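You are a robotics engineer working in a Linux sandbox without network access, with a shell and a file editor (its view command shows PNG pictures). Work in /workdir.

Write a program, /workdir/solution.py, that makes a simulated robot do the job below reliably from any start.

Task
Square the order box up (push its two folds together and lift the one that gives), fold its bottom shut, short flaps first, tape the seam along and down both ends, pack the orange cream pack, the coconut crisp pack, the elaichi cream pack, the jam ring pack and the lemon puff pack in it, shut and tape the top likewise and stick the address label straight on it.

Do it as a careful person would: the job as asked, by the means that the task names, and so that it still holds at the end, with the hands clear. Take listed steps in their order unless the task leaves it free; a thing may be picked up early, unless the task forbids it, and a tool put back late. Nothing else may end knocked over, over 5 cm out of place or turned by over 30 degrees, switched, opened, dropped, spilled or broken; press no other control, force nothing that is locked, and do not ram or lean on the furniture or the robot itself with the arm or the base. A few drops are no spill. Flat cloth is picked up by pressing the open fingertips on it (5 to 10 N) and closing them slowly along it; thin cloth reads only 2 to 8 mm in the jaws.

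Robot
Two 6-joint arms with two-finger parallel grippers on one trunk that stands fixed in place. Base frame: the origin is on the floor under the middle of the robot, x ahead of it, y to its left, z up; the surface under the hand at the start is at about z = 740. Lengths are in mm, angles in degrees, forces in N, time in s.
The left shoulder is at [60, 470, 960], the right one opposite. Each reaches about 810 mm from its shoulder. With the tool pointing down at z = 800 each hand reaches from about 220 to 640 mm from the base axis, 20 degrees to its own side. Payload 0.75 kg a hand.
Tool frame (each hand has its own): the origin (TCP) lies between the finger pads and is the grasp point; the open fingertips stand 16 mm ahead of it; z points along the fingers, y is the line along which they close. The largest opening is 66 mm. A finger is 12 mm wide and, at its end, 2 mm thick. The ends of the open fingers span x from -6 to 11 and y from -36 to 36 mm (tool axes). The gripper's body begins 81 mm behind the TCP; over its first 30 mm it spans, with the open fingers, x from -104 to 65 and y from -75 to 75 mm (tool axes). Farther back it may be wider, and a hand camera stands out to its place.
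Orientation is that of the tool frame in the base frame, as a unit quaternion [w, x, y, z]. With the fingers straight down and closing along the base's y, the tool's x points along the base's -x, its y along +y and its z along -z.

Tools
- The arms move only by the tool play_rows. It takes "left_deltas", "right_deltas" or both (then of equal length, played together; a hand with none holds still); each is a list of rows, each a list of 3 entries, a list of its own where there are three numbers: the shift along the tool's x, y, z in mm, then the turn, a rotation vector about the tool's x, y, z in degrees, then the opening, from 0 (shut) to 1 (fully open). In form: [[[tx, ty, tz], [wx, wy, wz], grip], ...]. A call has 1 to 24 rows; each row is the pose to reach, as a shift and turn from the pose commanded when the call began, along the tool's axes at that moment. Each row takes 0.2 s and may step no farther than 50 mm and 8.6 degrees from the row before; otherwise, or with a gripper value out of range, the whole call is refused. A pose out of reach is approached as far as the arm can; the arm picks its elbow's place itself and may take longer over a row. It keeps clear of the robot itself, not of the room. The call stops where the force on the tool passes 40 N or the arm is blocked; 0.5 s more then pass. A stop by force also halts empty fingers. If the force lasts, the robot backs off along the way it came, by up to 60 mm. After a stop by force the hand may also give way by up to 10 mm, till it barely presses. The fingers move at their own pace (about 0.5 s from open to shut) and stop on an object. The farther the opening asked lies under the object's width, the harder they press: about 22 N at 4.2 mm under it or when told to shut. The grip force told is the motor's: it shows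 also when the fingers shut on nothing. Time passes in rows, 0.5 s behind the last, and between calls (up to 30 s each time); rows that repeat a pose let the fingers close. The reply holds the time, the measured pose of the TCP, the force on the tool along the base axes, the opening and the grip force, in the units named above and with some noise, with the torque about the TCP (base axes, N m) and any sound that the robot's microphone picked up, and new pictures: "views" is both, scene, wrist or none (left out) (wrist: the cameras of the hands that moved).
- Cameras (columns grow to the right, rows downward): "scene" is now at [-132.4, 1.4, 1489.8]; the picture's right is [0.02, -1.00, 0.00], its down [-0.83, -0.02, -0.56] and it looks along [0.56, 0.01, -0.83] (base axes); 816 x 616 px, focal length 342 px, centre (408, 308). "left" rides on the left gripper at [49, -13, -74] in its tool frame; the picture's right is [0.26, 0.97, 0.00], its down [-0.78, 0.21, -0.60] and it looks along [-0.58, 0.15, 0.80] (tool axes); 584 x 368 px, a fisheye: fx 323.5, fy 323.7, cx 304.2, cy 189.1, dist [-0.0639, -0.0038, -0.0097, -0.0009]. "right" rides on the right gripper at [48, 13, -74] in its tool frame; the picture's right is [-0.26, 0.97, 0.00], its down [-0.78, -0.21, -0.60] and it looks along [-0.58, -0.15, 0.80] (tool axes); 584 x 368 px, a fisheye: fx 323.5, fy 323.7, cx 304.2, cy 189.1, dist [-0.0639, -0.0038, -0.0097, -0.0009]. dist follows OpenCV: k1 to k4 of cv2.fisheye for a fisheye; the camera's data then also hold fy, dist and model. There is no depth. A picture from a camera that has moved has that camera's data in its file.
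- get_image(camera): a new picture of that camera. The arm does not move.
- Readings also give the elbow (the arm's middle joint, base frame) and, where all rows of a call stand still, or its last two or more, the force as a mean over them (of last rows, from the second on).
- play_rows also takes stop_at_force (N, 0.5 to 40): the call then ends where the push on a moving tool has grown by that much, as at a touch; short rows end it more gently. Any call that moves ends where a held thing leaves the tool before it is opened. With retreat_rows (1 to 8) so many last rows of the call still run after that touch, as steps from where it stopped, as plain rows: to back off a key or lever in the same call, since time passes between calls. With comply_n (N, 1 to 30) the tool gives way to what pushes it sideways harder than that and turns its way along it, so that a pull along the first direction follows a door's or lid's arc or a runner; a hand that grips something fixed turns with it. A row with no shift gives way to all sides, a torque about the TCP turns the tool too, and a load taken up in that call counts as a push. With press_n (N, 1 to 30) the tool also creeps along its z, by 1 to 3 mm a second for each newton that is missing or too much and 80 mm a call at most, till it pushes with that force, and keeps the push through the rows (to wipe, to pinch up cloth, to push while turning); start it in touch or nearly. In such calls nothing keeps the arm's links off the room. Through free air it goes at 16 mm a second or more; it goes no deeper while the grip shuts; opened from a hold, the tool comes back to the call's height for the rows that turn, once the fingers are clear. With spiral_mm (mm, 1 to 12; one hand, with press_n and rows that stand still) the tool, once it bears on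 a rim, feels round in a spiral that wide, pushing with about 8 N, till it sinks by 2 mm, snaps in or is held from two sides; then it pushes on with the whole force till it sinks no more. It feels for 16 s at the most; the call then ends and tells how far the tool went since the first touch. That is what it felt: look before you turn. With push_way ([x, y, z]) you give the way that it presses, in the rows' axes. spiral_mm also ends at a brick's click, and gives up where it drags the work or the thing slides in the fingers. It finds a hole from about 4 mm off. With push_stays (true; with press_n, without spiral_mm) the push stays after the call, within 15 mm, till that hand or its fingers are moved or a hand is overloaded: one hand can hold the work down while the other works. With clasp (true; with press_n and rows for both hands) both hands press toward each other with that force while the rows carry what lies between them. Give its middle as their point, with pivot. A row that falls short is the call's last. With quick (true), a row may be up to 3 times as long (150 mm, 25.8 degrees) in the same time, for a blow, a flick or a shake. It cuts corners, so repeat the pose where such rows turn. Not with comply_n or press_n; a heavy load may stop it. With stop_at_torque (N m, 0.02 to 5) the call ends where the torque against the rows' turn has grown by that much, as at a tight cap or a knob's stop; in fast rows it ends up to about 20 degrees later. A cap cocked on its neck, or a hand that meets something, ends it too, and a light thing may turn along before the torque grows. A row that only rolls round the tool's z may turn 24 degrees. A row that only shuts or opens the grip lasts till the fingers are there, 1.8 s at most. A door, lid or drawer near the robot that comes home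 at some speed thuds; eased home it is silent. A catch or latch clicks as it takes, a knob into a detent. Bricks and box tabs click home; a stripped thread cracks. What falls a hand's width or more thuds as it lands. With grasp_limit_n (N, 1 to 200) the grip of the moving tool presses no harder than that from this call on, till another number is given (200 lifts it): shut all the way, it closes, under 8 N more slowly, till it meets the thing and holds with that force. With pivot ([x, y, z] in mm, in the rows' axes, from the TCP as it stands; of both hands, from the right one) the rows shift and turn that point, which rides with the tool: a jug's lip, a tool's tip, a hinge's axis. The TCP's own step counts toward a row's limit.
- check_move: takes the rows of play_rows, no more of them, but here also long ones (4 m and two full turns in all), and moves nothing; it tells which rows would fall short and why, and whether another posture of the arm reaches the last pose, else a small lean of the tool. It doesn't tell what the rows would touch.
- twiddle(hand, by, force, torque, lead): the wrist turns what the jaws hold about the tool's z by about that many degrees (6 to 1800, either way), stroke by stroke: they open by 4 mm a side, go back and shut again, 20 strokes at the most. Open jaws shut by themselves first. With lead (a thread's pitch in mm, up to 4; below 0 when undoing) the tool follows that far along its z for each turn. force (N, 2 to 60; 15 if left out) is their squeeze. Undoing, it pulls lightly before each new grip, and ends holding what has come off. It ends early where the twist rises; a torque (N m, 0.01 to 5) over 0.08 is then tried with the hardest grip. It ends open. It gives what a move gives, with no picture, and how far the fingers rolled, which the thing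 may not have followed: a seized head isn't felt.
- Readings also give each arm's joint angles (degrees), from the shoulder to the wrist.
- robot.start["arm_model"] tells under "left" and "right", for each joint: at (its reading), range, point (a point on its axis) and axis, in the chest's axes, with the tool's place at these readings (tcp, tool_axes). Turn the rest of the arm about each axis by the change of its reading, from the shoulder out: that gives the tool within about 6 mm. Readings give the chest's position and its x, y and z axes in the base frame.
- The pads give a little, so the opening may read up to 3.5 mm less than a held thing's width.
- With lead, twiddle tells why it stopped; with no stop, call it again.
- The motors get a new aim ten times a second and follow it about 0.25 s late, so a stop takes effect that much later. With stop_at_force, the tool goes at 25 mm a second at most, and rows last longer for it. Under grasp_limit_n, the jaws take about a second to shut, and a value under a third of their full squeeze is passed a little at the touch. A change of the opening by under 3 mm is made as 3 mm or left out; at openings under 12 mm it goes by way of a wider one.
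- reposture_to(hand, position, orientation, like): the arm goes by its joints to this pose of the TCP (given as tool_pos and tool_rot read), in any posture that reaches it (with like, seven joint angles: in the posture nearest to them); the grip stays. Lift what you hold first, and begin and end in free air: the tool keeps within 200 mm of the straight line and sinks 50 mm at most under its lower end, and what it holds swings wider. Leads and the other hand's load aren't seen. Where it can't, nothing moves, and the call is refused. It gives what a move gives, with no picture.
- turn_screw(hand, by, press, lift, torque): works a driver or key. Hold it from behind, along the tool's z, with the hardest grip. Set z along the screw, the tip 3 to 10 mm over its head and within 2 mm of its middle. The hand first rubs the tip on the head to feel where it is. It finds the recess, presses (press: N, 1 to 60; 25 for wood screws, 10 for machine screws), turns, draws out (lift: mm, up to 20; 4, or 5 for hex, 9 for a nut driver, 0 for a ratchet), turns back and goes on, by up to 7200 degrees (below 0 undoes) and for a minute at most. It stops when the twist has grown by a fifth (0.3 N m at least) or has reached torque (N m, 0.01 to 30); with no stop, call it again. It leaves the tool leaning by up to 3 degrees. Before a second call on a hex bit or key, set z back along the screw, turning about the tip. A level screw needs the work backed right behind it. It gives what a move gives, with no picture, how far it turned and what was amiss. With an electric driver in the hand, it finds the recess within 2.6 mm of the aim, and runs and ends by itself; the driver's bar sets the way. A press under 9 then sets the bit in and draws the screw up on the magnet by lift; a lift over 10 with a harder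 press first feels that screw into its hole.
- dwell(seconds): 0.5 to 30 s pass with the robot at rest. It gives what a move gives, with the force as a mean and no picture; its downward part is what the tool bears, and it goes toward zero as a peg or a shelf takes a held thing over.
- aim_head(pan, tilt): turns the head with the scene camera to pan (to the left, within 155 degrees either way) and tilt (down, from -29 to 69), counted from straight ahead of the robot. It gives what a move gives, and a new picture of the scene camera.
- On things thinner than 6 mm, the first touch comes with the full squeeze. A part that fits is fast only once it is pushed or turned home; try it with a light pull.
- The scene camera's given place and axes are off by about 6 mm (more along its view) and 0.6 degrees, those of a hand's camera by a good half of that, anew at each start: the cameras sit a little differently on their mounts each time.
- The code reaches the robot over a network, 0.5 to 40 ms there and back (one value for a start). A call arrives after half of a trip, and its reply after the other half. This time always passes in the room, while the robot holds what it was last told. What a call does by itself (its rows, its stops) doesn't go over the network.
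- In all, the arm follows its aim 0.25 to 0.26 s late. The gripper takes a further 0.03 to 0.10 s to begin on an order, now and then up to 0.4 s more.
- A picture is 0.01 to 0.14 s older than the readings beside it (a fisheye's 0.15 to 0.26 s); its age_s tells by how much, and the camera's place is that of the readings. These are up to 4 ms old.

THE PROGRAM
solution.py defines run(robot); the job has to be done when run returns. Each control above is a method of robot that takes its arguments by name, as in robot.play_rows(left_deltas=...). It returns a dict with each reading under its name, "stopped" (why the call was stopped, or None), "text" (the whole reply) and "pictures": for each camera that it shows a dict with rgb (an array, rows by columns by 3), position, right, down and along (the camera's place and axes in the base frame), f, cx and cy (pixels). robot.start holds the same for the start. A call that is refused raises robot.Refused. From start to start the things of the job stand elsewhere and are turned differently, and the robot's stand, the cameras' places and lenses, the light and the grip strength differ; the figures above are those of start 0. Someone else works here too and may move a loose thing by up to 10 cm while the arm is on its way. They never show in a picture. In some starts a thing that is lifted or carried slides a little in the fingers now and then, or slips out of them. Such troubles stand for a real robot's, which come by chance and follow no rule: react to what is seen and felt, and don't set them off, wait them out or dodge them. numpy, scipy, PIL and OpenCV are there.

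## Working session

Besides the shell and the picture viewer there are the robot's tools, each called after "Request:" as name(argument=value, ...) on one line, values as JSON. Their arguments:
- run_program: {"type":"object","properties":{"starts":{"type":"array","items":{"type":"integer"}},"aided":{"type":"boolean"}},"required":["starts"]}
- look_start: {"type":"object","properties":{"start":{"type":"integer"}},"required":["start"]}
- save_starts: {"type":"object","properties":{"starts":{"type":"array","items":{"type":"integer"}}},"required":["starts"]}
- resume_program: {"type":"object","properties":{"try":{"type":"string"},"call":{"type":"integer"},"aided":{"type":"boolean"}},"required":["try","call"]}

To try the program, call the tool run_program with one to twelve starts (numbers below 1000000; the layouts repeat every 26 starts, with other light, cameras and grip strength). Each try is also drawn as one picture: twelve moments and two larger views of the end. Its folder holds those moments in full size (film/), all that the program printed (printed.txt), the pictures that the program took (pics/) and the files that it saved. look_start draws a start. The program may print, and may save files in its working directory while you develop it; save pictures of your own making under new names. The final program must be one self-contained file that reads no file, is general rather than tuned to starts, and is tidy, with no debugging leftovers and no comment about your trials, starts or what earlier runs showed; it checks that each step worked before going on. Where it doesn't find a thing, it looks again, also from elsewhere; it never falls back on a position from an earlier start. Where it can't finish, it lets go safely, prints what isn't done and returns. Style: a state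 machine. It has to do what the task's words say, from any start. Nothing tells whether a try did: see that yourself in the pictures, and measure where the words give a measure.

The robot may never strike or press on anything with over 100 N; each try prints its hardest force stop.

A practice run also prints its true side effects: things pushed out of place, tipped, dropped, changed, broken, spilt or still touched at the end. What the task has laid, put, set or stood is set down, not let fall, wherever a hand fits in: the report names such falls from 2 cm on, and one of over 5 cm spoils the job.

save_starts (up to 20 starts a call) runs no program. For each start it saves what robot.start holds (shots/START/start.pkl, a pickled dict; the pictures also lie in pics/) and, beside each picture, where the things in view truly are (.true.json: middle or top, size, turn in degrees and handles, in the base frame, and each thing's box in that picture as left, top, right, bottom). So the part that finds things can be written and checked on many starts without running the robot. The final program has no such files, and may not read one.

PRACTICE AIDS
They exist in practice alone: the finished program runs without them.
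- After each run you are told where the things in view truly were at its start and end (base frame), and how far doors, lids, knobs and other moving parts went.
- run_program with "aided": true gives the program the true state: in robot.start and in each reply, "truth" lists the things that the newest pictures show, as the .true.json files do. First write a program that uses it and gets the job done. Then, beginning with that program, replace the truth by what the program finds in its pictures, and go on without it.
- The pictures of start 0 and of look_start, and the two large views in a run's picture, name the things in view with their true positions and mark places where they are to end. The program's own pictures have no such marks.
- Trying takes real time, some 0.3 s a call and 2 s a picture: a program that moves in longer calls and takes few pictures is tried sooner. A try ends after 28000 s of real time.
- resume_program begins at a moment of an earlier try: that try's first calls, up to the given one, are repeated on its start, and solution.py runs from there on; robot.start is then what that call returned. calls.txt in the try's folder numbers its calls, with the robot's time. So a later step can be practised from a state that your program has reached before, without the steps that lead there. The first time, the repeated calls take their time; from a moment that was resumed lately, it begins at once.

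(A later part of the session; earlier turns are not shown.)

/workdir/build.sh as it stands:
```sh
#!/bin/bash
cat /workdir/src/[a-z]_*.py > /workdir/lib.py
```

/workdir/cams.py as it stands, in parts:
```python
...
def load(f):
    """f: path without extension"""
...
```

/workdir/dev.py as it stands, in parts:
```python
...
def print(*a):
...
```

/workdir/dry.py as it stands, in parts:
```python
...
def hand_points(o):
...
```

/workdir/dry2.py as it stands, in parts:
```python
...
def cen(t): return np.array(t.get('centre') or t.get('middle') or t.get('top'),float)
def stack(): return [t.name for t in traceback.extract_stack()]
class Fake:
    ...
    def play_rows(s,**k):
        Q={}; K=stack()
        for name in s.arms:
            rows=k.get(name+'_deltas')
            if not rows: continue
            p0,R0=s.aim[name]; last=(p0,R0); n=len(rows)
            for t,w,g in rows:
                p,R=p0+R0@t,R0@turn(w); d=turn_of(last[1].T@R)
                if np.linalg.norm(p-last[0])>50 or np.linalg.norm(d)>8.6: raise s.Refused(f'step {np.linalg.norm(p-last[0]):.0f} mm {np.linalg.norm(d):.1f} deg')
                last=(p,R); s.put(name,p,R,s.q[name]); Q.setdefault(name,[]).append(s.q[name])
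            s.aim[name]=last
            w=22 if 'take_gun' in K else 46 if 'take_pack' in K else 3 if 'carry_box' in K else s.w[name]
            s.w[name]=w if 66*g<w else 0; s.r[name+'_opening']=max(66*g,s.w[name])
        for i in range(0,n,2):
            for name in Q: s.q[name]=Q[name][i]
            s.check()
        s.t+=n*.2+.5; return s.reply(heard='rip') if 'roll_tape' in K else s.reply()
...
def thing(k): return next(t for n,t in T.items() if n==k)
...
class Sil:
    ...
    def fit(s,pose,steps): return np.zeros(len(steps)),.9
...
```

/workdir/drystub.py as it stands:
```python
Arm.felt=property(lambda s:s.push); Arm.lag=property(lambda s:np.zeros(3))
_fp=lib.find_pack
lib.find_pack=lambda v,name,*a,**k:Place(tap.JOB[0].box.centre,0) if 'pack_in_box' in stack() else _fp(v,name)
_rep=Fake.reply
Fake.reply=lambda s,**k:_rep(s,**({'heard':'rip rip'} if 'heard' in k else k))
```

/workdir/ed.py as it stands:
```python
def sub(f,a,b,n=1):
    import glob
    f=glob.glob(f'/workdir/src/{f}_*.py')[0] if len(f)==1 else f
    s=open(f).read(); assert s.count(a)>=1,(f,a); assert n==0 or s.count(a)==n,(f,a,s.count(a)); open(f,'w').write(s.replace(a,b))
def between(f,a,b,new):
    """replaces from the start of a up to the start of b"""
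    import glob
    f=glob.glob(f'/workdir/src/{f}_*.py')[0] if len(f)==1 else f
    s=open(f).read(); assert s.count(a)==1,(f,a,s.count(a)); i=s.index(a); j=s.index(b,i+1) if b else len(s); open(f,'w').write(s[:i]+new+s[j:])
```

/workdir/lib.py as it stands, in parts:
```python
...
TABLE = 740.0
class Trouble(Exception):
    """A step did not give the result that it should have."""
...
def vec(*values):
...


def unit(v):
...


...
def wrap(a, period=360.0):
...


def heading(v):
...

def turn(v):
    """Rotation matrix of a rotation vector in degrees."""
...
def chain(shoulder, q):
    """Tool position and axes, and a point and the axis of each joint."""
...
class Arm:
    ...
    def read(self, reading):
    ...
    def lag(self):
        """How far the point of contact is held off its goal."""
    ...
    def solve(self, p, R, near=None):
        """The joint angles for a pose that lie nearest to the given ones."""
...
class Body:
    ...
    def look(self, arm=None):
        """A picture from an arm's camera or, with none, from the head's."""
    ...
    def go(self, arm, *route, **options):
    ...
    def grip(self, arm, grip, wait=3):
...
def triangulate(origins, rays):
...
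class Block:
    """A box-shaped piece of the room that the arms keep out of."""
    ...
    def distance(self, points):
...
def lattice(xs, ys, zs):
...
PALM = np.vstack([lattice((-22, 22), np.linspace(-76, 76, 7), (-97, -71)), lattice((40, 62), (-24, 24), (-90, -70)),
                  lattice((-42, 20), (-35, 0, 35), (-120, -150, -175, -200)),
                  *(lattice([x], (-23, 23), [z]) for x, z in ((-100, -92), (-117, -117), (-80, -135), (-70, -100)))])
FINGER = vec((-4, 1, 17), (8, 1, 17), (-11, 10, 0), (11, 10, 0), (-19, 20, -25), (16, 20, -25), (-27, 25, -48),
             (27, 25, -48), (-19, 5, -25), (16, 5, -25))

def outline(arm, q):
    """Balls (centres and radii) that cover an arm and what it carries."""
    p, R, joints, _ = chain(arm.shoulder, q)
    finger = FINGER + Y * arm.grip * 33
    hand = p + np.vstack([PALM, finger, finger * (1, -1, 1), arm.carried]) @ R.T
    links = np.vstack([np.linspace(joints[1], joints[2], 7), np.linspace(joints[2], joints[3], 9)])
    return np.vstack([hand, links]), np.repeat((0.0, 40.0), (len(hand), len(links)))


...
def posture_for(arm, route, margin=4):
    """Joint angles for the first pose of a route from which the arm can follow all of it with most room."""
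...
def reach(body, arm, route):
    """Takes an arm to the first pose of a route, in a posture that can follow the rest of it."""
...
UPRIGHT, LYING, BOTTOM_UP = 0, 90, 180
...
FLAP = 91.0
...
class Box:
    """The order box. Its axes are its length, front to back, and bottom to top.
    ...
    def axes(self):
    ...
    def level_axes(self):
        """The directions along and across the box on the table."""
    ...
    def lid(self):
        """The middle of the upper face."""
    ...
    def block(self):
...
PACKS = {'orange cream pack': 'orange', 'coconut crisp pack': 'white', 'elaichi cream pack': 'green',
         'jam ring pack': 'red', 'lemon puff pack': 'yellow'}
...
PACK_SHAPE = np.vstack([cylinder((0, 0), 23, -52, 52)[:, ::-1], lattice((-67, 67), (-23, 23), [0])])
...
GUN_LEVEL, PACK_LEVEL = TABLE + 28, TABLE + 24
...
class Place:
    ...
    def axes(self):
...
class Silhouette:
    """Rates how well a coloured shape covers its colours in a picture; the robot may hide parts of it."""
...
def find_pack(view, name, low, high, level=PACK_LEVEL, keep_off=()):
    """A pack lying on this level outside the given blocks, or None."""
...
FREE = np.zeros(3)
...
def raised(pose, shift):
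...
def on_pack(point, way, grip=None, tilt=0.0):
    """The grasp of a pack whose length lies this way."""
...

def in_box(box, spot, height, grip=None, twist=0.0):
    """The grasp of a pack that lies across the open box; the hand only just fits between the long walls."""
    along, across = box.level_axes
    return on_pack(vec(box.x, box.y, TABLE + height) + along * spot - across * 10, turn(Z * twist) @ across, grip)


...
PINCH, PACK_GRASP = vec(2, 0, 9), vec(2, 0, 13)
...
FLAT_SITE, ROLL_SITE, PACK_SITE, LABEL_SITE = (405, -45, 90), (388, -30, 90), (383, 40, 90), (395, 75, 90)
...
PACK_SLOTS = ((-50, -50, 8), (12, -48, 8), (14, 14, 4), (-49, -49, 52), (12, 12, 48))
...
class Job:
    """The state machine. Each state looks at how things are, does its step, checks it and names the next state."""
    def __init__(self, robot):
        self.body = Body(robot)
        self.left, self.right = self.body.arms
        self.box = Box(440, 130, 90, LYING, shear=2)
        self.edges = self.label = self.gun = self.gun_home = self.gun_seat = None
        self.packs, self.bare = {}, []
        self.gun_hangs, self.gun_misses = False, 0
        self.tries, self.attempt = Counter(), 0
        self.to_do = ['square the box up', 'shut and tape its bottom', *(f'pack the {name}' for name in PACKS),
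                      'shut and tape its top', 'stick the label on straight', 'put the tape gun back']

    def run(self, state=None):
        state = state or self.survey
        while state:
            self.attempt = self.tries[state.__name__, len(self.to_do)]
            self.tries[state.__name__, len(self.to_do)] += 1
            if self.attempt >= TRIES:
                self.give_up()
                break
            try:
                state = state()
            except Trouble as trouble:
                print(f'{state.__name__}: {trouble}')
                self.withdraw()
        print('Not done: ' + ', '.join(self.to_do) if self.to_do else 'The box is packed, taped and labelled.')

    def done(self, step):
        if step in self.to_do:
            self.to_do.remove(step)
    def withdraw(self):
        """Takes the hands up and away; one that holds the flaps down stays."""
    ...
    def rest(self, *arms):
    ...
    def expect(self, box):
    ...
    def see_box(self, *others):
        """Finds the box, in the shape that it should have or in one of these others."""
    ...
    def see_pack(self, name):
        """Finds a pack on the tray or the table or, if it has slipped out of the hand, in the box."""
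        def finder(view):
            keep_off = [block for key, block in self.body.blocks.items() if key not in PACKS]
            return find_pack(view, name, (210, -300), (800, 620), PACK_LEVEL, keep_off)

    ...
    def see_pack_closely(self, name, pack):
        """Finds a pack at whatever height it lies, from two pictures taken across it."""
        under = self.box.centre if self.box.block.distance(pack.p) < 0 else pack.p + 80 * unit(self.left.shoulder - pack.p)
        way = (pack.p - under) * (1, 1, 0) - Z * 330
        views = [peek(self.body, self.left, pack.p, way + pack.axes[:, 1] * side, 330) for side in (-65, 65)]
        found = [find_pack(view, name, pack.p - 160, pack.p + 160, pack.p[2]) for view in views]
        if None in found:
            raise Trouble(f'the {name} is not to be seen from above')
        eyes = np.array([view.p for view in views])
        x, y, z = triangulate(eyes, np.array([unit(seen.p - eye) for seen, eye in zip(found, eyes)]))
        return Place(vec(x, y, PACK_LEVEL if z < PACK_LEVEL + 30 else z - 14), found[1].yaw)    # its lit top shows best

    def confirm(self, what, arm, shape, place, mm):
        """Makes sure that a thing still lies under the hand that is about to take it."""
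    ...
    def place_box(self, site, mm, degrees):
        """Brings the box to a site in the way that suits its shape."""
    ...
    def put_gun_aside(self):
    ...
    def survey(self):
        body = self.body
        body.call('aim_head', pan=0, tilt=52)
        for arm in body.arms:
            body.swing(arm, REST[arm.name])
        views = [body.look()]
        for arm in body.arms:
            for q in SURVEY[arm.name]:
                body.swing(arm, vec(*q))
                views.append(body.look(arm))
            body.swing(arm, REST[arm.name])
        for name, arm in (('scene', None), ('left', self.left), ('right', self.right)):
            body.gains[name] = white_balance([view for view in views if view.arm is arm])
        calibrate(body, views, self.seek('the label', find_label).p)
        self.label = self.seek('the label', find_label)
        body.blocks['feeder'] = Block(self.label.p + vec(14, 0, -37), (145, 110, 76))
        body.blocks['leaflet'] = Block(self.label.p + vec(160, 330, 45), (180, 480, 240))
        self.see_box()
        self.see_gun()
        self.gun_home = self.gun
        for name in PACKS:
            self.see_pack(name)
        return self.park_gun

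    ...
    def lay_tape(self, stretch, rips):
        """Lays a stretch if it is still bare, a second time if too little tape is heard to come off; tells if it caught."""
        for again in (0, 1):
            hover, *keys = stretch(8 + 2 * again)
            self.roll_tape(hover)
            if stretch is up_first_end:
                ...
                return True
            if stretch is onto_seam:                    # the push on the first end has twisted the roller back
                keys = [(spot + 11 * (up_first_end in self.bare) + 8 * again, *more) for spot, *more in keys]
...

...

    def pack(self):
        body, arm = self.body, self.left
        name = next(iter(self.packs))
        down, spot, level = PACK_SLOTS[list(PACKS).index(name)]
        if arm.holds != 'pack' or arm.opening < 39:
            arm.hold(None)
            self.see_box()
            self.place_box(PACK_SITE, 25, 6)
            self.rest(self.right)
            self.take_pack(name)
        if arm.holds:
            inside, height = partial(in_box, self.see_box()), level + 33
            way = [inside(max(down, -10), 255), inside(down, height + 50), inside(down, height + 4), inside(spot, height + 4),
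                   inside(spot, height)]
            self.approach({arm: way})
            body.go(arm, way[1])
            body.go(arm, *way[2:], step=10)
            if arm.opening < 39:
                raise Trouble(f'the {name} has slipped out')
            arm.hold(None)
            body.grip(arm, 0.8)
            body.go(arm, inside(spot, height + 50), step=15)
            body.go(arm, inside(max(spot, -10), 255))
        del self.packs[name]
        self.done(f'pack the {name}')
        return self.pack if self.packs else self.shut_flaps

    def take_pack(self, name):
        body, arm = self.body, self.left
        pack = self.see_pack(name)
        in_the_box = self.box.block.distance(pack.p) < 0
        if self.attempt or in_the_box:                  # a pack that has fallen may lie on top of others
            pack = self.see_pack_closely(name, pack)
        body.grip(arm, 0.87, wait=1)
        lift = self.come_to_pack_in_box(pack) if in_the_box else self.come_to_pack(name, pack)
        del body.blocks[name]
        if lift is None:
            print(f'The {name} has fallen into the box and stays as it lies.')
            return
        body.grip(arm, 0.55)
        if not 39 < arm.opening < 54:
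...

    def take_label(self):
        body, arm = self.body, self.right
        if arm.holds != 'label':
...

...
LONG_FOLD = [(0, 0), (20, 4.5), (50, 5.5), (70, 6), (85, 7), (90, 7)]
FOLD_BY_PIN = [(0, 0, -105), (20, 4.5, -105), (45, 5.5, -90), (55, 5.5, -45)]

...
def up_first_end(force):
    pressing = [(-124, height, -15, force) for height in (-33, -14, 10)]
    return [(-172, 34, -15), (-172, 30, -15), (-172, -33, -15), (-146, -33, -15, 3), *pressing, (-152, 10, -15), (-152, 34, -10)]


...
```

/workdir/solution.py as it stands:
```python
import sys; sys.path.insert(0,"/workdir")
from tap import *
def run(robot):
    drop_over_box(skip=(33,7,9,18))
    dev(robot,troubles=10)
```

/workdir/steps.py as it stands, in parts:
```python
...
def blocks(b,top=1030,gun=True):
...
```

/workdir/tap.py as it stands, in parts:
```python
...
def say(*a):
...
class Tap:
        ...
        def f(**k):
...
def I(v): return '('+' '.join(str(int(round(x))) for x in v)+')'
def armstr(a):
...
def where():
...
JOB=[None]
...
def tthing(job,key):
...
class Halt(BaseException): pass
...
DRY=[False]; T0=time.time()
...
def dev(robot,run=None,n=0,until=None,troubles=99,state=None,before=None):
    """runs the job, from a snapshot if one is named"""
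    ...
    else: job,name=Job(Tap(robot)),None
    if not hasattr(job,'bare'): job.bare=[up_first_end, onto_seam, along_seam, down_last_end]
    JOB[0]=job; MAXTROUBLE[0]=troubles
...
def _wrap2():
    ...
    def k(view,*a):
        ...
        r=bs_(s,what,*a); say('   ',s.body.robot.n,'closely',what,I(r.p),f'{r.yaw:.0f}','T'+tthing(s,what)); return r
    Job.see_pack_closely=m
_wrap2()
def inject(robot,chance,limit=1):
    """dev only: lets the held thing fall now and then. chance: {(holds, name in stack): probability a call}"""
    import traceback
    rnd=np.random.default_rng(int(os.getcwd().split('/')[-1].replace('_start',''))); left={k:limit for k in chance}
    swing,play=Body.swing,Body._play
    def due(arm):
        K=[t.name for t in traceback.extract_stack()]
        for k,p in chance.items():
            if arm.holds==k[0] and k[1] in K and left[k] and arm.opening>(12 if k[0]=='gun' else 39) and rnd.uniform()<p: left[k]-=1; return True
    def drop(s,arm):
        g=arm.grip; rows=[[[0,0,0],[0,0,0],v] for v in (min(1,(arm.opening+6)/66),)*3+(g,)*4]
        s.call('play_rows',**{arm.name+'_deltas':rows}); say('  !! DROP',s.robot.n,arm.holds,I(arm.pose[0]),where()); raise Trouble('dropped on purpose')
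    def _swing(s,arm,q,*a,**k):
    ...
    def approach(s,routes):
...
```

View /workdir/tmp/m.png

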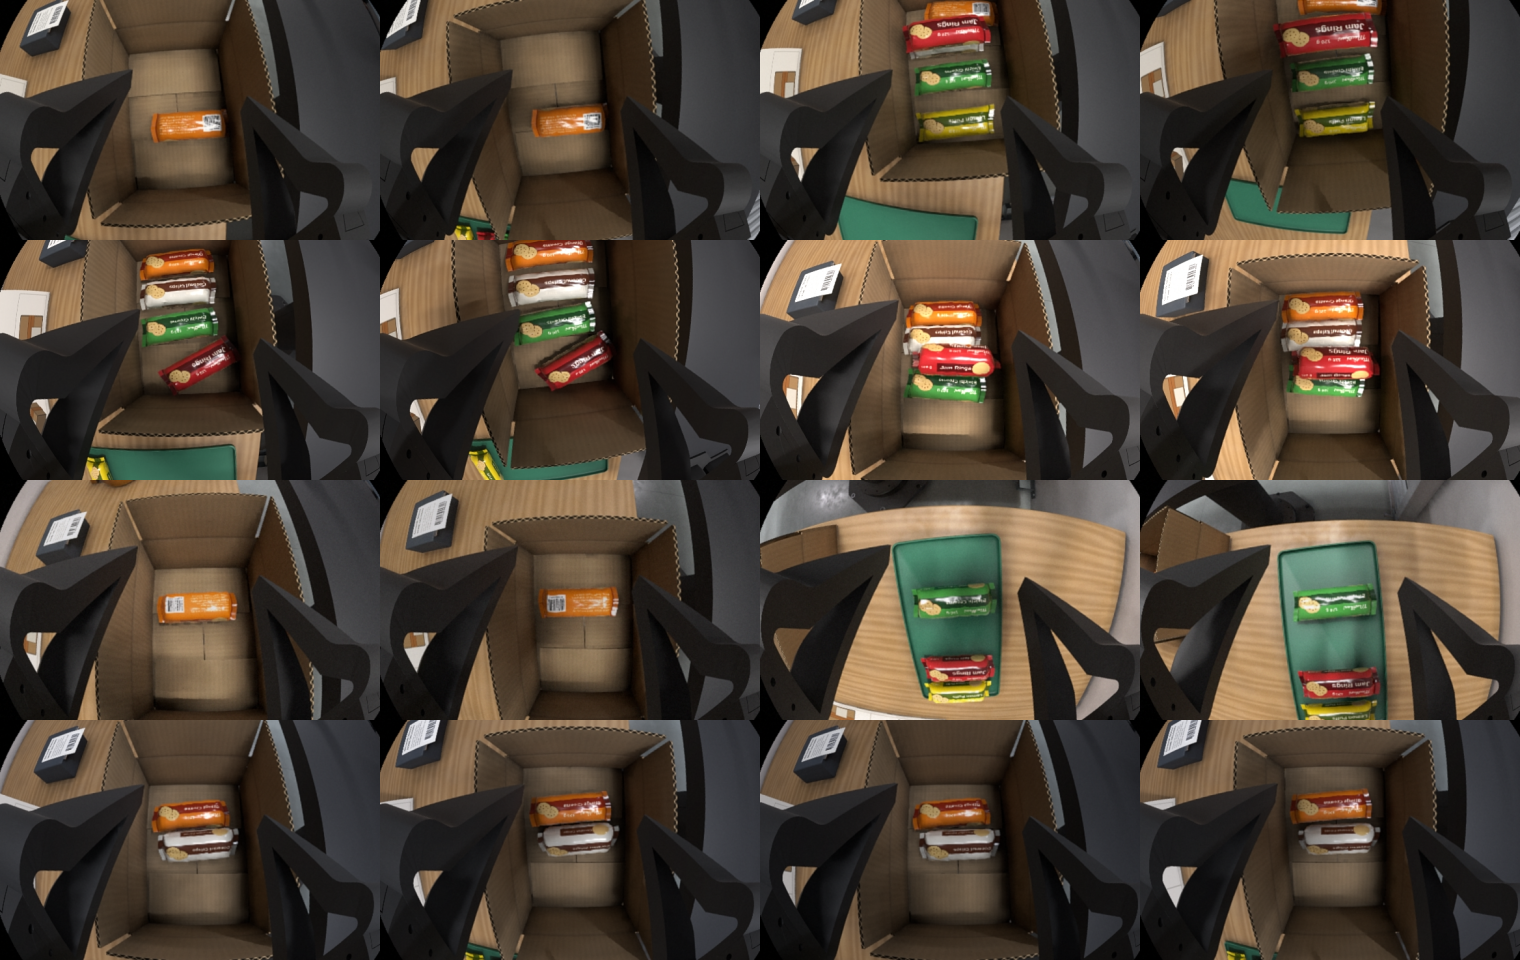

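```bash
cd /workdir && cp -r src src_097 && python - <<'E'
from ed import *
sub('d','''def outline(arm, q):
    """Balls (centres and radii) that cover an arm and what it carries."""
    p, R, joints, _ = chain(arm.shoulder, q)
    finger = FINGER + Y * arm.grip * 33
    hand = p + np.vstack([PALM, finger, finger * (1, -1, 1), arm.carried]) @ R.T
''','''def hand_points(grip):
    finger = FINGER + Y * grip * 33
    return np.vstack([PALM, finger, finger * (1, -1, 1)])


def outline(arm, q):
    """Balls (centres and radii) that cover an arm and what it carries."""
    p, R, joints, _ = chain(arm.shoulder, q)
    hand = p + np.vstack([hand_points(arm.grip), arm.carried]) @ R.T
''')
E
./build.sh; cat > tmp/room.py <<'E'
import sys; sys.path.insert(0,'/workdir')
from tap import *
box=Box(383,40,90,UPRIGHT)
def room(p,R,grip=1):
    pts=p+hand_points(grip)@R.T; pts=pts[pts[:,2]<TABLE+200]
    g=((130,90)-np.abs((pts-box.centre)@box.level_axes.T)); i=np.unravel_index(g.argmin(),g.shape); return g.min(0).round(),(pts[i[0],2]-TABLE).round()
for spot,h in((-50,41),(14,37),(-49,85),(0,130)):
    print(spot,h,room(*in_box(box,spot,h)[:2]))
al,ac=box.level_axes
for tw in(0,10,20,30,45,60,90):
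  for lean_ in (20,):
    best=max((min(room(*on_pack(vec(box.x,box.y,TABLE+37)+ac*c+al*a,turn(Z*tw)@ac)[:2])[0]),c,a) for c in range(-30,31,2) for a in (0,)); print(tw,best)
E
python tmp/room.py
```

```text
-50 41 (array([4., 8.]), np.float64(153.0))
14 37 (array([40.,  8.]), np.float64(113.0))
-49 85 (array([5., 8.]), np.float64(197.0))
0 130 (array([72., 15.]), np.float64(187.0))
0 (np.float64(10.0), -12, 0)
10 (np.float64(8.0), -12, 0)
20 (np.float64(7.0), -12, 0)
30 (np.float64(9.0), -10, 0)
45 (np.float64(10.0), -14, 0)
60 (np.float64(11.0), -16, 0)
90 (np.float64(14.0), 0, 0)
```

```bash
cd /workdir && python - <<'E'
from ed import *
between('h','''    def pack(self):
''','''    def take_label(self):
''','''    def pack(self):
        body, arm = self.body, self.left
        name = next(iter(self.packs))
        down, spot, level = PACK_SLOTS[list(PACKS).index(name)]
        if not self.has_pack():
            arm.hold(None)
            self.see_box()
            self.place_box(PACK_SITE, 25, 6)
            self.rest(self.right)
            self.take_pack(name)
        box, height = self.see_box(), level + 20 + self.pack_rise
        inside = partial(in_box, box)
        way = [inside(max(down, -10), 255), inside(down, height + 50), inside(down, height + 4), inside(spot, height + 4),
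               inside(spot, height)]
        self.approach({arm: way})
        body.go(arm, way[1])
        body.go(arm, *way[2:], step=10)
        if not self.has_pack():
            raise Trouble(f'the {name} has slipped out')
        arm.hold(None)
        body.grip(arm, 0.8)
        body.go(arm, inside(spot, height + 50), step=15)
        body.go(arm, inside(max(spot, -10), 255))
        seen = find_pack(body.look(arm), name, box.centre - 160, box.centre + 160, TABLE + level + 22)
        if seen is None or box.level_axes[0] @ (seen.p - box.centre) > spot + 22 or abs(wrap(seen.yaw - box.yaw - 90, 180)) > 25:
            raise Trouble(f'the {name} does not lie in its place')
        del self.packs[name]
        self.done(f'pack the {name}')
        return self.pack if self.packs else self.shut_flaps

    def has_pack(self):
        return self.left.holds == 'pack' and self.left.opening > 28

    def take_pack(self, name):
        body, arm = self.body, self.left
        pack = self.see_pack(name)
        if self.box.block.distance(pack.p) < 0:
            self.take_out_of_box(name, self.see_pack_closely(name, pack))
            pack = self.see_pack(name)
        if self.attempt:                                # a pack that has fallen may lie on its side, or on top of others
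            pack = self.see_pack_closely(name, pack)
        self.pack_rise = 7 if self.attempt else 13
        body.grip(arm, 0.87, wait=1)
        way, tilt = self.lean_for(pack)
        reach(body, arm, round_pack(pack.p + Z * self.pack_rise, way, tilt))
        seen = find_pack(body.look(arm), name, pack.p - 100, pack.p + 100, pack.p[2])
        if seen is None or np.linalg.norm(seen.p - pack.p) > 25:
            raise Trouble(f'the {name} has been moved')
        way = seen.axes[:, 0] * np.sign(seen.axes[:, 0] @ way)
        _, over, grasp, *lift = round_pack(seen.p + way * ((pack.p - seen.p) @ way) + Z * self.pack_rise, way, tilt)
        body.go(arm, over)
        self.confirm(f'the {name}', arm, [(PACKS[name], PACK_SHAPE)], seen, 7)
        self.lift_pack(name, grasp, lift)

    def lean_for(self, pack):
        """The way round and the tilt in which the hand best takes a pack, leaning away from the box if need be."""
        def room(way, tilt):
            with suppress(Trouble):
                poses = round_pack(pack.p + Z * 13, way, tilt)
                points = outline(self.left, self.left.solve(*poses[2][:2], posture_for(self.left, poses)))[0]
                return min(self.box.block.distance(points).min(), 8) - abs(tilt) / 4 + way @ (-0.5, 1, 0)
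            return -np.inf

        return max(((pack.axes[:, 0] * side, tilt) for side in (1, -1) for tilt in (0, 14, -14, 28, -28)), key=lambda v: room(*v))

    def lift_pack(self, name, grasp, lift):
        body, arm = self.body, self.left
        body.go(arm, grasp, step=12)
        del body.blocks[name]
        body.grip(arm, 0.3)
        if not 33 < arm.opening < 56:
            body.grip(arm, 0.87)
            body.go(arm, *lift)
            raise Trouble(f'the {name} is not in the jaws')
        level = on_pack(FREE, X)[1]
        arm.hold('pack', 1.2, PACK_GRASP, PACK_GRASP, PACK_GRASP + (PACK_SHAPE - Z * 13) @ level, -level[2])
        body.go(arm, lift[0], step=10)
        body.go(arm, *lift[1:])

    def take_out_of_box(self, name, pack):
        """Takes a pack that lies wrongly in the box back to the tray, in the grasp that best fits between the walls."""
        def route(side, twist, tilt, shift):
            way = turn(Z * twist) @ pack.axes[:, 0] * side
            grasp, over = (on_pack(pack.p + way * shift + turn(way * tilt) @ Z * back, way, None, tilt) for back in (7, 55))
            return [raised(over, Z * (box.lid[2] + 150 - over[0][2])), over, grasp]

        def cost(side, twist, tilt, shift):
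            p, R = route(side, twist, tilt, shift)[2][:2]
            points = p + hand_points(0.9) @ R.T - box.centre
            room = ((130, 90) - np.abs(points[points[:, 2] < 53 + FLAP] @ box.level_axes.T)).min()
            return abs(twist) / 3 + abs(tilt) / 5 + abs(shift) / 12 - min(room, 3)

        box, arm = self.box, self.left
        holds = [(side, *more) for side in (1, -1) for more in lattice(range(-16, 17, 8), range(-28, 29, 4), range(-30, 31, 6))]
        for hold in sorted(holds, key=lambda hold: cost(*hold)):
            with suppress(Trouble):
                posture_for(arm, route(*hold))
                break
        high, over, grasp = route(*hold)
        self.body.grip(arm, 0.92, wait=1)
        self.approach({arm: [high, over, grasp]})
        self.body.go(arm, over)
        self.lift_pack(name, grasp, [over, high])
        self.put_pack_back()

    def put_pack_back(self):
        body, arm, home = self.body, self.left, self.pack_homes[next(iter(self.packs))]
        _, over, grasp, *lift = route = round_pack(home.p + Z * 7, *self.lean_for(home))
        reach(body, arm, route)
        body.go(arm, over)
        for height in range(16, -13, -4):
            body.go(arm, raised(grasp, Z * height), step=10)
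            if arm.lag[2] > 4:
                body.go(arm, raised(grasp, Z * (height + arm.lag[2])))
                break
        arm.hold(None)
        body.grip(arm, 0.87)
        body.go(arm, *lift[1:])
        self.rest(arm)

''')
sub('g','''def in_box(box, spot, height, grip=None, twist=0.0):
    """The grasp of a pack that lies across the open box; the hand only just fits between the long walls."""
    along, across = box.level_axes
    return on_pack(vec(box.x, box.y, TABLE + height) + along * spot - across * 10, turn(Z * twist) @ across, grip)
''','''def round_pack(point, way, tilt):
    """The way to that grasp and on: where the camera sees the pack, over it, round it, and three steps of lifting it."""
    poses = [on_pack(point + turn(way * tilt) @ shift, way, None, tilt) for shift in (Z * 107 + way * 60, Z * 42, FREE, Z * 30, Z * 70)]
    return poses + [on_pack(vec(min(point[0], 520), point[1], PACK_LEVEL + 228), way, None, tilt / 2)]


def in_box(box, spot, height):
    """The grasp of a pack that lies across the open box; the hand only just fits between the long walls."""
    along, across = box.level_axes
    return on_pack(vec(box.x, box.y, TABLE + height) + along * spot - across * 10, across)
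''')
sub('h','''        x, y, z = triangulate(eyes, np.array([unit(seen.p - eye) for seen, eye in zip(found, eyes)]))
        return Place(vec(x, y, PACK_LEVEL if z < PACK_LEVEL + 30 else z - 14), found[1].yaw)    # its lit top shows best
''','''        pack = Place(triangulate(eyes, np.array([unit(seen.p - eye) for seen, eye in zip(found, eyes)])), found[1].yaw)
        first, second = (Silhouette(view, [(PACKS[name], PACK_SHAPE)], pack.p, pack.axes, 0.1) for view in views)
        change = first.fit(lambda v: (pack.p + v[:3], turn(Z * (pack.yaw + v[3]))), vec(6, 6, 10, 4), second)[0]
        x, y, z = pack.p + change[:3]
        return Place(vec(x, y, PACK_LEVEL if z < PACK_LEVEL + 18 else z - 4), pack.yaw + change[3])
''')
sub('h','(210, -300), (800, 620)','(210, -300), (800, 700)')
sub('h','''        self.packs, self.bare = {}, []
''','''        self.packs, self.pack_homes, self.pack_rise, self.bare = {}, {}, 0, []
''')
sub('h','''        for name in PACKS:
            self.see_pack(name)
''','''        self.pack_homes = {name: self.see_pack(name) for name in PACKS}
''')
sub('h','''            self.withdraw()
            self.put_gun_aside()
''','''            self.withdraw()
            if self.has_pack():
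                self.put_pack_back()
            self.put_gun_aside()
''')
sub('h','FOLD_BY_PIN = [(0, 0, -105), (20, 4.5, -105), (45, 5.5, -90), (55, 5.5, -45)]','FOLD_BY_PIN = [(0, 0, -105), (20, 5.5, -105), (45, 8, -90), (55, 8.5, -80), (55, 3, -80), (55, 4, 0)]')
sub('h','''            if stretch is onto_seam:                    #''','''            if stretch is up_first_end and onto_seam not in self.bare:      # too low a start catches on the other seam's tape
                keys = [(spot, max(height, -24), *more) for spot, height, *more in keys]
            if stretch is onto_seam:                    #''')
sub('h','''for height in (-33, -14, 10)]
    return [(-172, 34, -15), (-172, 30, -15), (-172, -33, -15), (-146, -33, -15, 3)''','''for height in (-31, -14, 10)]
    return [(-172, 34, -15), (-172, 30, -15), (-172, -33, -15), (-146, -33, -15, 3)''')
s=open('tap.py').read()
s=s.replace("arm.opening>(12 if k[0]=='gun' else 39)","arm.opening>(12 if k[0]=='gun' else 28)")
s=s.replace("    if not hasattr(job,'bare')","    if not hasattr(job,'pack_homes'): job.pack_homes=pickle.load(open(min(__import__('glob').glob(f'/workdir/runs/{run}/snap/[1-9]*.pkl'),key=lambda f:int(f.split('/')[-1][:-4])),'rb'))[0].packs; job.pack_rise=13\n    if not hasattr(job,'bare')")
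s=s.replace("    Job.see_pack_closely=m\n","""    Job.see_pack_closely=m
    fpk=lib.find_pack
    def fpk2(view,name,*a):
        r=fpk(view,name,*a)
        if JOB[0] and not DRY[0] and where().split('/')[-1].startswith('pack:'):
            b=JOB[0].box; say('   ',JOB[0].body.robot.n,'placed',name,r and f'{I(b.level_axes@(r.p-b.centre))} tw{wrap(r.yaw-b.yaw-90,180):.0f} {I(r.p)}','T'+tthing(JOB[0],name))
        return r
    lib.find_pack=fpk2
    lp=Job.lift_pack
    def lp2(s,name,grasp,lift):
        R=grasp[1]; say('   ',s.body.robot.n,'lift_pack',I(grasp[0]),f'tilt{np.degrees(np.arcsin(R[2,1])):.0f} yaw{heading(R[:,1]):.0f}','T'+tthing(s,name))
        lp(s,name,grasp,lift); say('   ',s.body.robot.n,'lifted',armstr(s.left),'T'+tthing(s,name))
    Job.lift_pack=lp2
""")
open('tap.py','w').write(s)
E
./build.sh; sed -n 70,120p dry2.py
```

```text
            moved[0]=(box.roll,box.shear,box.bottom,box.top,round(box.x),round(box.y))
        return box
    def rate(s,b): j=tap.JOB[0].box; return -abs(b.roll-j.roll)-abs(b.shear-j.shear)
    def clarity(s,b): return .2
    def settle(s,b): return b
    def fit_flaps(s,b,*a): return b
    def fit_shear(s,b,a): return b
lib.EdgeMap=E
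lib.white_balance=lambda v:np.ones(3); lib.calibrate=lambda *a:None
def _fl(v,*a):
    j=tap.JOB[0]
    if len(a)>2: return Place(j.box.lid+j.box.level_axes[1]*-46+rnd.uniform(-10,10,3)*(1,1,0),j.box.yaw+2)
    return None if j.right.holds=='label' else Place(cen(thing('address label'))*(1,1,0)+Z*LABEL_LEVEL,wrap(thing('address label')['yaw'],90))
lib.find_label=_fl
g=dict(centre=[rnd.uniform(409,474),rnd.uniform(-343,-290),769],yaw=rnd.uniform(-25,25))
T.setdefault('order box',dict(centre=[476,193,742],yaw=-80))
lib.find_gun=lambda v:tap.JOB[0].gun or Place(cen(g)*(1,1,0)+Z*GUN_LEVEL,g['yaw'])
lib.find_pack=lambda v,name,*a:Place(cen(thing(name))*(1,1,0)+Z*PACK_LEVEL,thing(name)['yaw'])
lib.fit_place=lambda v,sh,p,*a:(p,.9); lib.taped=lambda v,s,a:np.ones(len(s),bool)
class Sil:
    def __init__(s,*a): pass
    def fit(s,pose,steps): return np.zeros(len(steps)),.9
lib.Silhouette=Sil; lib.find_roller=lambda v,p:np.array([rnd.uniform(-2,6),rnd.uniform(0,20)])
if os.path.exists('/workdir/drystub.py'): exec(open('/workdir/drystub.py').read())
os.makedirs(f'/workdir/tmp/dry{S}',exist_ok=True); os.chdir(f'/workdir/tmp/dry{S}')
f=Fake(); job=dev(f,troubles=int(os.environ.get('TR',0)))
out=open('out.txt').read().splitlines()
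print('\n'.join(l[:200] for l in out if not l.startswith('    ') or os.environ.get('V') or 'File' in l) if not os.environ.get('Q') else '\n'.join(l[:200] for l in out if '!!' in l or 'END' in l or 'Error' in l or 'OUT OF' in l))
lim=dict(hands=15,table=0,stand=15,pitch=6,room=4,torque=-100,torqueL=-100,feeder=8,leaflet=15)
for k,v in f.low.items():
    if v[0]<lim[k[0]]: print('LOW',k,v)
```

```bash
cd /workdir && python - <<'E'
s=open('dry2.py').read()
s=s.replace("46 if 'take_pack' in K","46 if 'lift_pack' in K")
s=s.replace("lib.find_pack=lambda v,name,*a:Place(cen(thing(name))*(1,1,0)+Z*PACK_LEVEL,thing(name)['yaw'])","""def _fp(v,name,*a):
    j=tap.JOB[0]
    if stack()[-3]=='pack': return Place(j.box.centre+j.box.level_axes[0]*PACK_SLOTS[list(PACKS).index(name)][1],j.box.yaw+90)
    return Place(cen(thing(name))*(1,1,0)+Z*PACK_LEVEL,thing(name)['yaw'])
lib.find_pack=_fp""")
open('dry2.py','w').write(s)
E
cat > tmp/inbox.py <<'E'
import sys; sys.path.insert(0,'/workdir')
src=open('/workdir/dry2.py').read().split("f=Fake()")[0]; sys.argv=['x','2']; exec(src)
f=Fake(); job=dev(f,until='park_gun')
job.expect(Box(383,36,91,UPRIGHT,bottom=SHUT)); job.body.blocks['gun']=Block(GUN_PARK.p,GUN_SIZE,GUN_PARK.axes); box=job.box; al,ac=box.level_axes
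name=list(PACKS)[3]; job.packs={name:job.packs[name]}
for n in list(PACKS)[:3]: del job.body.blocks[n]
def room(p,R):
    pts=p+hand_points(.92)@R.T-box.centre
    return ((130,90)-np.abs(pts[pts[:,2]<53+FLAP]@box.level_axes.T)).min(0)
lp=Job.lift_pack
def lp2(s,name,grasp,lift):
    R=grasp[1]; print('   room',I(room(*grasp[:2])),I(room(*lift[0][:2])),f'tilt{np.degrees(np.arcsin(R[2,1])):.0f} tw{wrap(heading(R[:,1])-90-P.yaw,180):.0f}',I(box.level_axes@(grasp[0]+R@PACK_GRASP-P.p)),I(s.left.goal_q),end=' '); lp(s,name,grasp,lift)
Job.lift_pack=lp2
for a,c,z,tw in [(-50,-10,0,0),(5,-20,0,0),(5,22,0,0),(80,20,0,15),(85,0,0,28),(98,0,0,5),(106,-20,0,0),(106,20,0,0),(-100,0,0,0),(-72,0,30,0),(60,0,0,90),(60,60,0,90),(60,-60,0,90),(60,0,0,50),(60,10,0,-50),(60,-10,48,-20)]:
    P=Place(vec(box.x,box.y,PACK_LEVEL+z)+al*a+ac*c,box.yaw+90+tw); job.body.blocks[name]=Block(P.p,(140,50,50),P.axes); print((a,c,z,tw),end=''); t=time.time()
    try: job.take_out_of_box(name,P); print('ok',round(time.time()-t,1))
    except Trouble as e: print('TROUBLE',e); job.left.hold(None); job.withdraw()
E
Q=1 python dry2.py 2 1 | grep -v LOW; python tmp/inbox.py
```

```text
  !! at pack:2194
  !! 476 the orange cream pack does not lie in its place
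END 476 t=956 real=6
(-50, -10, 0, 0)   room (4 8) (4 8) tilt-0 tw0 (0 0) (-62 49 59 20 64 -70) ok 0.8
(5, -20, 0, 0)   room (49 3) (49 18) tilt-0 tw0 (0 0) (-58 40 76 21 55 -69) ok 0.8
(5, 22, 0, 0)   room (41 7) (38 14) tilt4 tw0 (0 -6) (-47 51 56 -17 85 136) ok 0.7
(80, 20, 0, 15)   room (17 2) (36 7) tilt24 tw0 (2 -18) (-59 50 62 25 87 -77) ok 0.9
(85, 0, 0, 28)   room (9 3) (21 8) tilt16 tw0 (-5 4) (-57 46 67 21 82 -89) ok 0.9
(98, 0, 0, 5)   room (5 6) (27 8) tilt28 tw0 (-3 -6) (-60 48 67 30 84 -69) ok 0.9
(106, -20, 0, 0)   room (0 4) (23 7) tilt28 tw8 (-6 17) (-59 48 67 29 85 -71) ok 0.9
(106, 20, 0, 0)   room (-6 -4) (17 -4) tilt28 tw0 (-3 -18) (-61 44 75 31 78 -68) ok 0.9
(-100, 0, 0, 0)   room (3 3) (25 10) tilt-28 tw-8 (2 -6) (-56 40 83 -5 24 -50) ok 0.7
(-72, 0, 30, 0)   room (7 4) (20 4) tilt-16 tw0 (2 -6) (-59 38 75 14 44 -72) ok 0.7
(60, 0, 0, 90)   room (3 14) (62 14) tilt0 tw0 (0 0) (-54 49 59 11 88 -147) ok 1.0
(60, 60, 0, 90)   room (2 0) (2 5) tilt-28 tw0 (-24 -3) (-41 42 79 -36 70 59) ok 0.7
(60, -60, 0, 90)   room (3 0) (10 5) tilt-28 tw0 (0 3) (-59 45 74 -144 -71 10) ok 0.7
(60, 0, 0, 50)   room (7 5) (28 8) tilt4 tw-0 (4 -4) (-56 44 69 18 77 -112) ok 0.9
(60, 10, 0, -50)   room (1 5) (1 5) tilt-0 tw0 (-23 -19) (-50 30 95 1 35 -2) ok 0.8
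(60, -10, 48, -20)   room (3 11) (28 8) tilt12 tw0 (-5 -11) (-57 31 83 25 59 -48) ok 0.8
```

```bash
cd /workdir && cat drystub.py | head -20; python - <<'E'
s=open('/workdir/dry2.py').read()
s=s.replace("if stack()[-3]=='pack'","if 'take_pack' not in stack() and 'survey' not in stack()")
open('/workdir/dry2.py','w').write(s)
E
for s in 2 3 5; do Q=1 python dry2.py $s 1 | grep -v LOW; done
```

```text
Arm.felt=property(lambda s:s.push); Arm.lag=property(lambda s:np.zeros(3))
_fp=lib.find_pack
lib.find_pack=lambda v,name,*a,**k:Place(tap.JOB[0].box.centre,0) if 'pack_in_box' in stack() else _fp(v,name)
_rep=Fake.reply
Fake.reply=lambda s,**k:_rep(s,**({'heard':'rip rip'} if 'heard' in k else k))
The box is packed, taped and labelled.
  !! 924 The box is packed, taped and labelled.
END 924 t=1834 real=10
The box is packed, taped and labelled.
  !! 950 The box is packed, taped and labelled.
END 950 t=1883 real=9
The box is packed, taped and labelled.
  !! 945 The box is packed, taped and labelled.
END 945 t=1867 real=10
```

```bash
cd /workdir && ./build.sh && printf 'import sys; sys.path.insert(0,"/workdir")\nfrom tap import *\ndef run(robot):\n    drop_over_box(skip=(11,12,13))\n    dev(robot,troubles=8)\n' > solution.py && cat solution.py
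```

```text
import sys; sys.path.insert(0,"/workdir")
from tap import *
def run(robot):
    drop_over_box(skip=(11,12,13))
    dev(robot,troubles=8)
```

Request:
run_program(starts=[0,1,3,4,5,6,8,10,19,11,12,13], aided=true)

```text
start 0: the program ran to its end; ended at 1476 s after 1069 calls; force stops 0; side effects: none; picture: runs/098_start0/film.png
truly, at the start (base frame, mm): order box middle [471.0, 92.0, 742.0], turned -98.0 degrees; orange cream pack middle [373.0, 400.0, 766.0], turned -94.0 degrees; order box inside top [425.0, 98.0, 833.0], turned -98.0 degrees; coconut crisp pack middle [437.0, 400.0, 766.0], turned -97.0 degrees; elaichi cream pack middle [500.0, 389.0, 766.0], turned -93.0 degrees; jam ring pack middle [565.0, 389.0, 766.0], turned -96.0 degrees; lemon puff pack middle [628.0, 378.0, 766.0], turned -94.0 degrees; address label middle [687.0, -190.0, 815.0], turned -90.0 degrees; order box back bottom flap middle [350.0, -74.0, 752.0], turned to 0.0 degrees (shut 90.0, open 0.0); order box back wall middle [448.0, -87.0, 752.0], turned to 178.0 degrees (shut 90.0, open 0.0); order box front bottom flap middle [373.0, 105.0, 742.0], turned to 0.0 degrees (shut 90.0, open 0.0); order box left bottom flap middle [383.0, 144.0, 749.0], turned to 0.0 degrees (shut 90.0, open 0.0); order box left wall middle [477.0, 131.0, 749.0], turned to 2.0 degrees (shut 90.0, open 0.0); order box back top flap middle [546.0, -100.0, 752.0], turned to 0.0 degrees (shut 90.0, open 0.0); order tray middle [501.0, 392.0, 746.0], turned -95.0 degrees; order box front top flap middle [569.0, 79.0, 742.0], turned to 0.0 degrees (shut 90.0, open 0.0)
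truly, at the end (base frame, mm): order box middle [472.0, 37.0, 795.0], turned -89.0 degrees; orange cream pack middle [392.0, -9.0, 769.0], turned 1.0 degrees; order box inside top [380.0, 35.0, 748.0], turned -89.0 degrees; coconut crisp pack middle [438.0, 400.0, 766.0], turned -97.0 degrees; elaichi cream pack middle [501.0, 389.0, 766.0], turned -93.0 degrees; jam ring pack middle [565.0, 389.0, 766.0], turned -96.0 degrees; lemon puff pack middle [628.0, 378.0, 766.0], turned -94.0 degrees; address label middle [687.0, -190.0, 815.0], turned -90.0 degrees; order box left top flap middle [377.0, 170.0, 890.0], turned to -0.0 degrees (shut 90.0, open 0.0); order tray middle [501.0, 392.0, 746.0], turned -95.0 degrees
truly, parts that move: order box back bottom flap turns from 90 (shut) to 0 (open) degrees: 0 at the start, 0 to 90.3 on the way, 90 at the end; order box back wall turns from 90 (shut) to 0 (open) degrees: 178 at the start, 45 to 178 on the way, 88 at the end; order box front bottom flap turns from 90 (shut) to 0 (open) degrees: 0 at the start, 0 to 90.3 on the way, 90 at the end; order box left bottom flap turns from 90 (shut) to 0 (open) degrees: 0 at the start, -4.4 to 144.9 on the way, 89.7 at the end; order box left wall turns from 90 (shut) to 0 (open) degrees: 2 at the start, 2 to 135 on the way, 92 at the end; order box back top flap turns from 90 (shut) to 0 (open) degrees: 0 at the start, -1.2 to 1.6 on the way, 1.2 at the end; order box front top flap turns from 90 (shut) to 0 (open) degrees: 0 at the start, -1.2 to 2.1 on the way, 0.5 at the end; order box left top flap turns from 90 (shut) to 0 (open) degrees: 0 at the start, 0 to 0 on the way, -0 at the end
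pack: the orange cream pack does not lie in its place
pack: the orange cream pack does not lie in its place
pack: the orange cream pack does not lie in its place
pack: the orange cream pack does not lie in its place
pack: the orange cream pack does not lie in its place
pack: the orange cream pack does not lie in its place
pack: the orange cream pack does not lie in its place
pack: the orange cream pack does not lie in its place
Not done: pack the orange cream pack, pack the coconut crisp pack, pack the elaichi cream pack, pack the jam ring pack, pack the lemon puff pack, shut and tape its top, stick the label on straight, put the tape gun back

start 1: the program ran to its end; ended at 1499 s after 1061 calls; force stops 0; side effects: none; picture: runs/098_start1/film.png
truly, at the start (base frame, mm): order box middle [421.0, 104.0, 742.0], turned -84.0 degrees; orange cream pack middle [313.0, 355.0, 766.0], turned -84.0 degrees; order box inside top [374.0, 99.0, 833.0], turned -84.0 degrees; coconut crisp pack middle [376.0, 367.0, 766.0], turned -87.0 degrees; elaichi cream pack middle [440.0, 367.0, 766.0], turned -83.0 degrees; jam ring pack middle [503.0, 379.0, 766.0], turned -86.0 degrees; lemon puff pack middle [568.0, 379.0, 766.0], turned -84.0 degrees; address label middle [637.0, -190.0, 815.0], turned -90.0 degrees; order box back bottom flap middle [340.0, -85.0, 752.0], turned to 0.0 degrees (shut 90.0, open 0.0); order box back wall middle [438.0, -75.0, 752.0], turned to 178.0 degrees (shut 90.0, open 0.0); order box front bottom flap middle [322.0, 94.0, 742.0], turned to 0.0 degrees (shut 90.0, open 0.0); order box left bottom flap middle [322.0, 135.0, 749.0], turned to 0.0 degrees (shut 90.0, open 0.0); order box left wall middle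 [417.0, 144.0, 749.0], turned to 2.0 degrees (shut 90.0, open 0.0); order tray middle [440.0, 370.0, 746.0], turned -85.0 degrees; order box back top flap middle [537.0, -65.0, 752.0], turned to 0.0 degrees (shut 90.0, open 0.0); order box front top flap middle [519.0, 114.0, 742.0], turned to 0.0 degrees (shut 90.0, open 0.0)
truly, at the end (base frame, mm): order box middle [472.0, 39.0, 795.0], turned -88.0 degrees; orange cream pack middle [390.0, -10.0, 769.0], turned 3.0 degrees; order box inside top [381.0, 36.0, 748.0], turned -88.0 degrees; coconut crisp pack middle [377.0, 377.0, 766.0], turned -87.0 degrees; elaichi cream pack middle [441.0, 368.0, 766.0], turned -83.0 degrees; jam ring pack middle [504.0, 380.0, 766.0], turned -86.0 degrees; lemon puff pack middle [568.0, 380.0, 766.0], turned -84.0 degrees; address label middle [637.0, -190.0, 815.0], turned -90.0 degrees; order box left top flap middle [377.0, 171.0, 890.0], turned to 0.0 degrees (shut 90.0, open 0.0); order tray middle [440.0, 371.0, 746.0], turned -85.0 degrees
truly, parts that move: order box back bottom flap turns from 90 (shut) to 0 (open) degrees: 0 at the start, 0 to 90.3 on the way, 89.8 at the end; order box back wall turns from 90 (shut) to 0 (open) degrees: 178 at the start, 45 to 178 on the way, 88.1 at the end; order box front bottom flap turns from 90 (shut) to 0 (open) degrees: 0 at the start, 0 to 90.3 on the way, 90 at the end; order box left bottom flap turns from 90 (shut) to 0 (open) degrees: 0 at the start, -5.3 to 144.8 on the way, 89.7 at the end; order box left wall turns from 90 (shut) to 0 (open) degrees: 2 at the start, 2 to 135 on the way, 91.9 at the end; order box back top flap turns from 90 (shut) to 0 (open) degrees: 0 at the start, -1.1 to 1.6 on the way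, 1.1 at the end; order box front top flap turns from 90 (shut) to 0 (open) degrees: 0 at the start, -0.5 to 1.3 on the way, 0.3 at the end; order box left top flap turns from 90 (shut) to 0 (open) degrees: 0 at the start, 0 to 0 on the way, 0 at the end
pack: dropped on purpose
pack: the orange cream pack does not lie in its place
pack: the orange cream pack does not lie in its place
pack: the orange cream pack does not lie in its place
pack: the orange cream pack does not lie in its place
pack: the orange cream pack does not lie in its place
pack: the orange cream pack does not lie in its place
pack: the orange cream pack does not lie in its place
Not done: pack the orange cream pack, pack the coconut crisp pack, pack the elaichi cream pack, pack the jam ring pack, pack the lemon puff pack, shut and tape its top, stick the label on straight, put the tape gun back

start 3: the program ran to its end; ended at 1436 s after 1019 calls; force stops 0; side effects: none; picture: runs/098_start3/film.png
truly, at the start (base frame, mm): order box middle [458.0, 117.0, 742.0], turned -89.0 degrees; orange cream pack middle [378.0, 402.0, 766.0], turned -94.0 degrees; order box inside top [411.0, 117.0, 833.0], turned -89.0 degrees; coconut crisp pack middle [442.0, 402.0, 766.0], turned -97.0 degrees; elaichi cream pack middle [505.0, 390.0, 766.0], turned -93.0 degrees; jam ring pack middle [569.0, 391.0, 766.0], turned -96.0 degrees; lemon puff pack middle [633.0, 379.0, 766.0], turned -94.0 degrees; address label middle [698.0, -193.0, 815.0], turned -91.0 degrees; order box back bottom flap middle [362.0, -64.0, 752.0], turned to 0.0 degrees (shut 90.0, open 0.0); order box front bottom flap middle [359.0, 116.0, 742.0], turned to 0.0 degrees (shut 90.0, open 0.0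); order box left bottom flap middle [362.0, 156.0, 749.0], turned to 0.0 degrees (shut 90.0, open 0.0); order box back wall middle [460.0, -63.0, 752.0], turned to 178.0 degrees (shut 90.0, open 0.0); order box left wall middle [457.0, 157.0, 749.0], turned to 2.0 degrees (shut 90.0, open 0.0); order box back top flap middle [559.0, -61.0, 752.0], turned to 0.0 degrees (shut 90.0, open 0.0); order box front top flap middle [557.0, 119.0, 742.0], turned to 0.0 degrees (shut 90.0, open 0.0); order tray middle [505.0, 393.0, 746.0], turned -95.0 degrees
truly, at the end (base frame, mm): order box middle [472.0, 43.0, 795.0], turned -88.0 degrees; orange cream pack middle [390.0, -4.0, 769.0], turned 2.0 degrees; order box inside top [380.0, 40.0, 748.0], turned -88.0 degrees; coconut crisp pack middle [442.0, 402.0, 766.0], turned -97.0 degrees; elaichi cream pack middle [506.0, 390.0, 766.0], turned -93.0 degrees; jam ring pack middle [570.0, 390.0, 766.0], turned -96.0 degrees; lemon puff pack middle [633.0, 379.0, 766.0], turned -94.0 degrees; address label middle [698.0, -193.0, 815.0], turned -91.0 degrees; order box left top flap middle [376.0, 175.0, 890.0], turned to 0.0 degrees (shut 90.0, open 0.0)
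truly, parts that move: order box back bottom flap turns from 90 (shut) to 0 (open) degrees: 0 at the start, 0 to 90.3 on the way, 90 at the end; order box front bottom flap turns from 90 (shut) to 0 (open) degrees: 0 at the start, 0 to 90.3 on the way, 90 at the end; order box left bottom flap turns from 90 (shut) to 0 (open) degrees: 0 at the start, -4.3 to 145 on the way, 89.7 at the end; order box back wall turns from 90 (shut) to 0 (open) degrees: 178 at the start, 45 to 178 on the way, 88 at the end; order box left wall turns from 90 (shut) to 0 (open) degrees: 2 at the start, 2 to 135 on the way, 92 at the end; order box back top flap turns from 90 (shut) to 0 (open) degrees: 0 at the start, -0.9 to 1.5 on the way, 1.4 at the end; order box front top flap turns from 90 (shut) to 0 (open) degrees: 0 at the start, -0.7 to 1.6 on the way, 0.2 at the end; order box left top flap turns from 90 (shut) to 0 (open) degrees: 0 at the start, 0 to 0 on the way, 0 at the end
pack: the orange cream pack does not lie in its place
pack: stopped in row 5 (left hand): the held thing left the tool
pack: the orange cream pack does not lie in its place
pack: the orange cream pack does not lie in its place
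pack: the orange cream pack does not lie in its place
pack: the orange cream pack does not lie in its place
pack: the orange cream pack does not lie in its place
pack: the orange cream pack does not lie in its place
Not done: pack the orange cream pack, pack the coconut crisp pack, pack the elaichi cream pack, pack the jam ring pack, pack the lemon puff pack, shut and tape its top, stick the label on straight, put the tape gun back

start 4: the program ran to its end; ended at 1431 s after 1029 calls; force stops 0; side effects: none; picture: runs/098_start4/film.png
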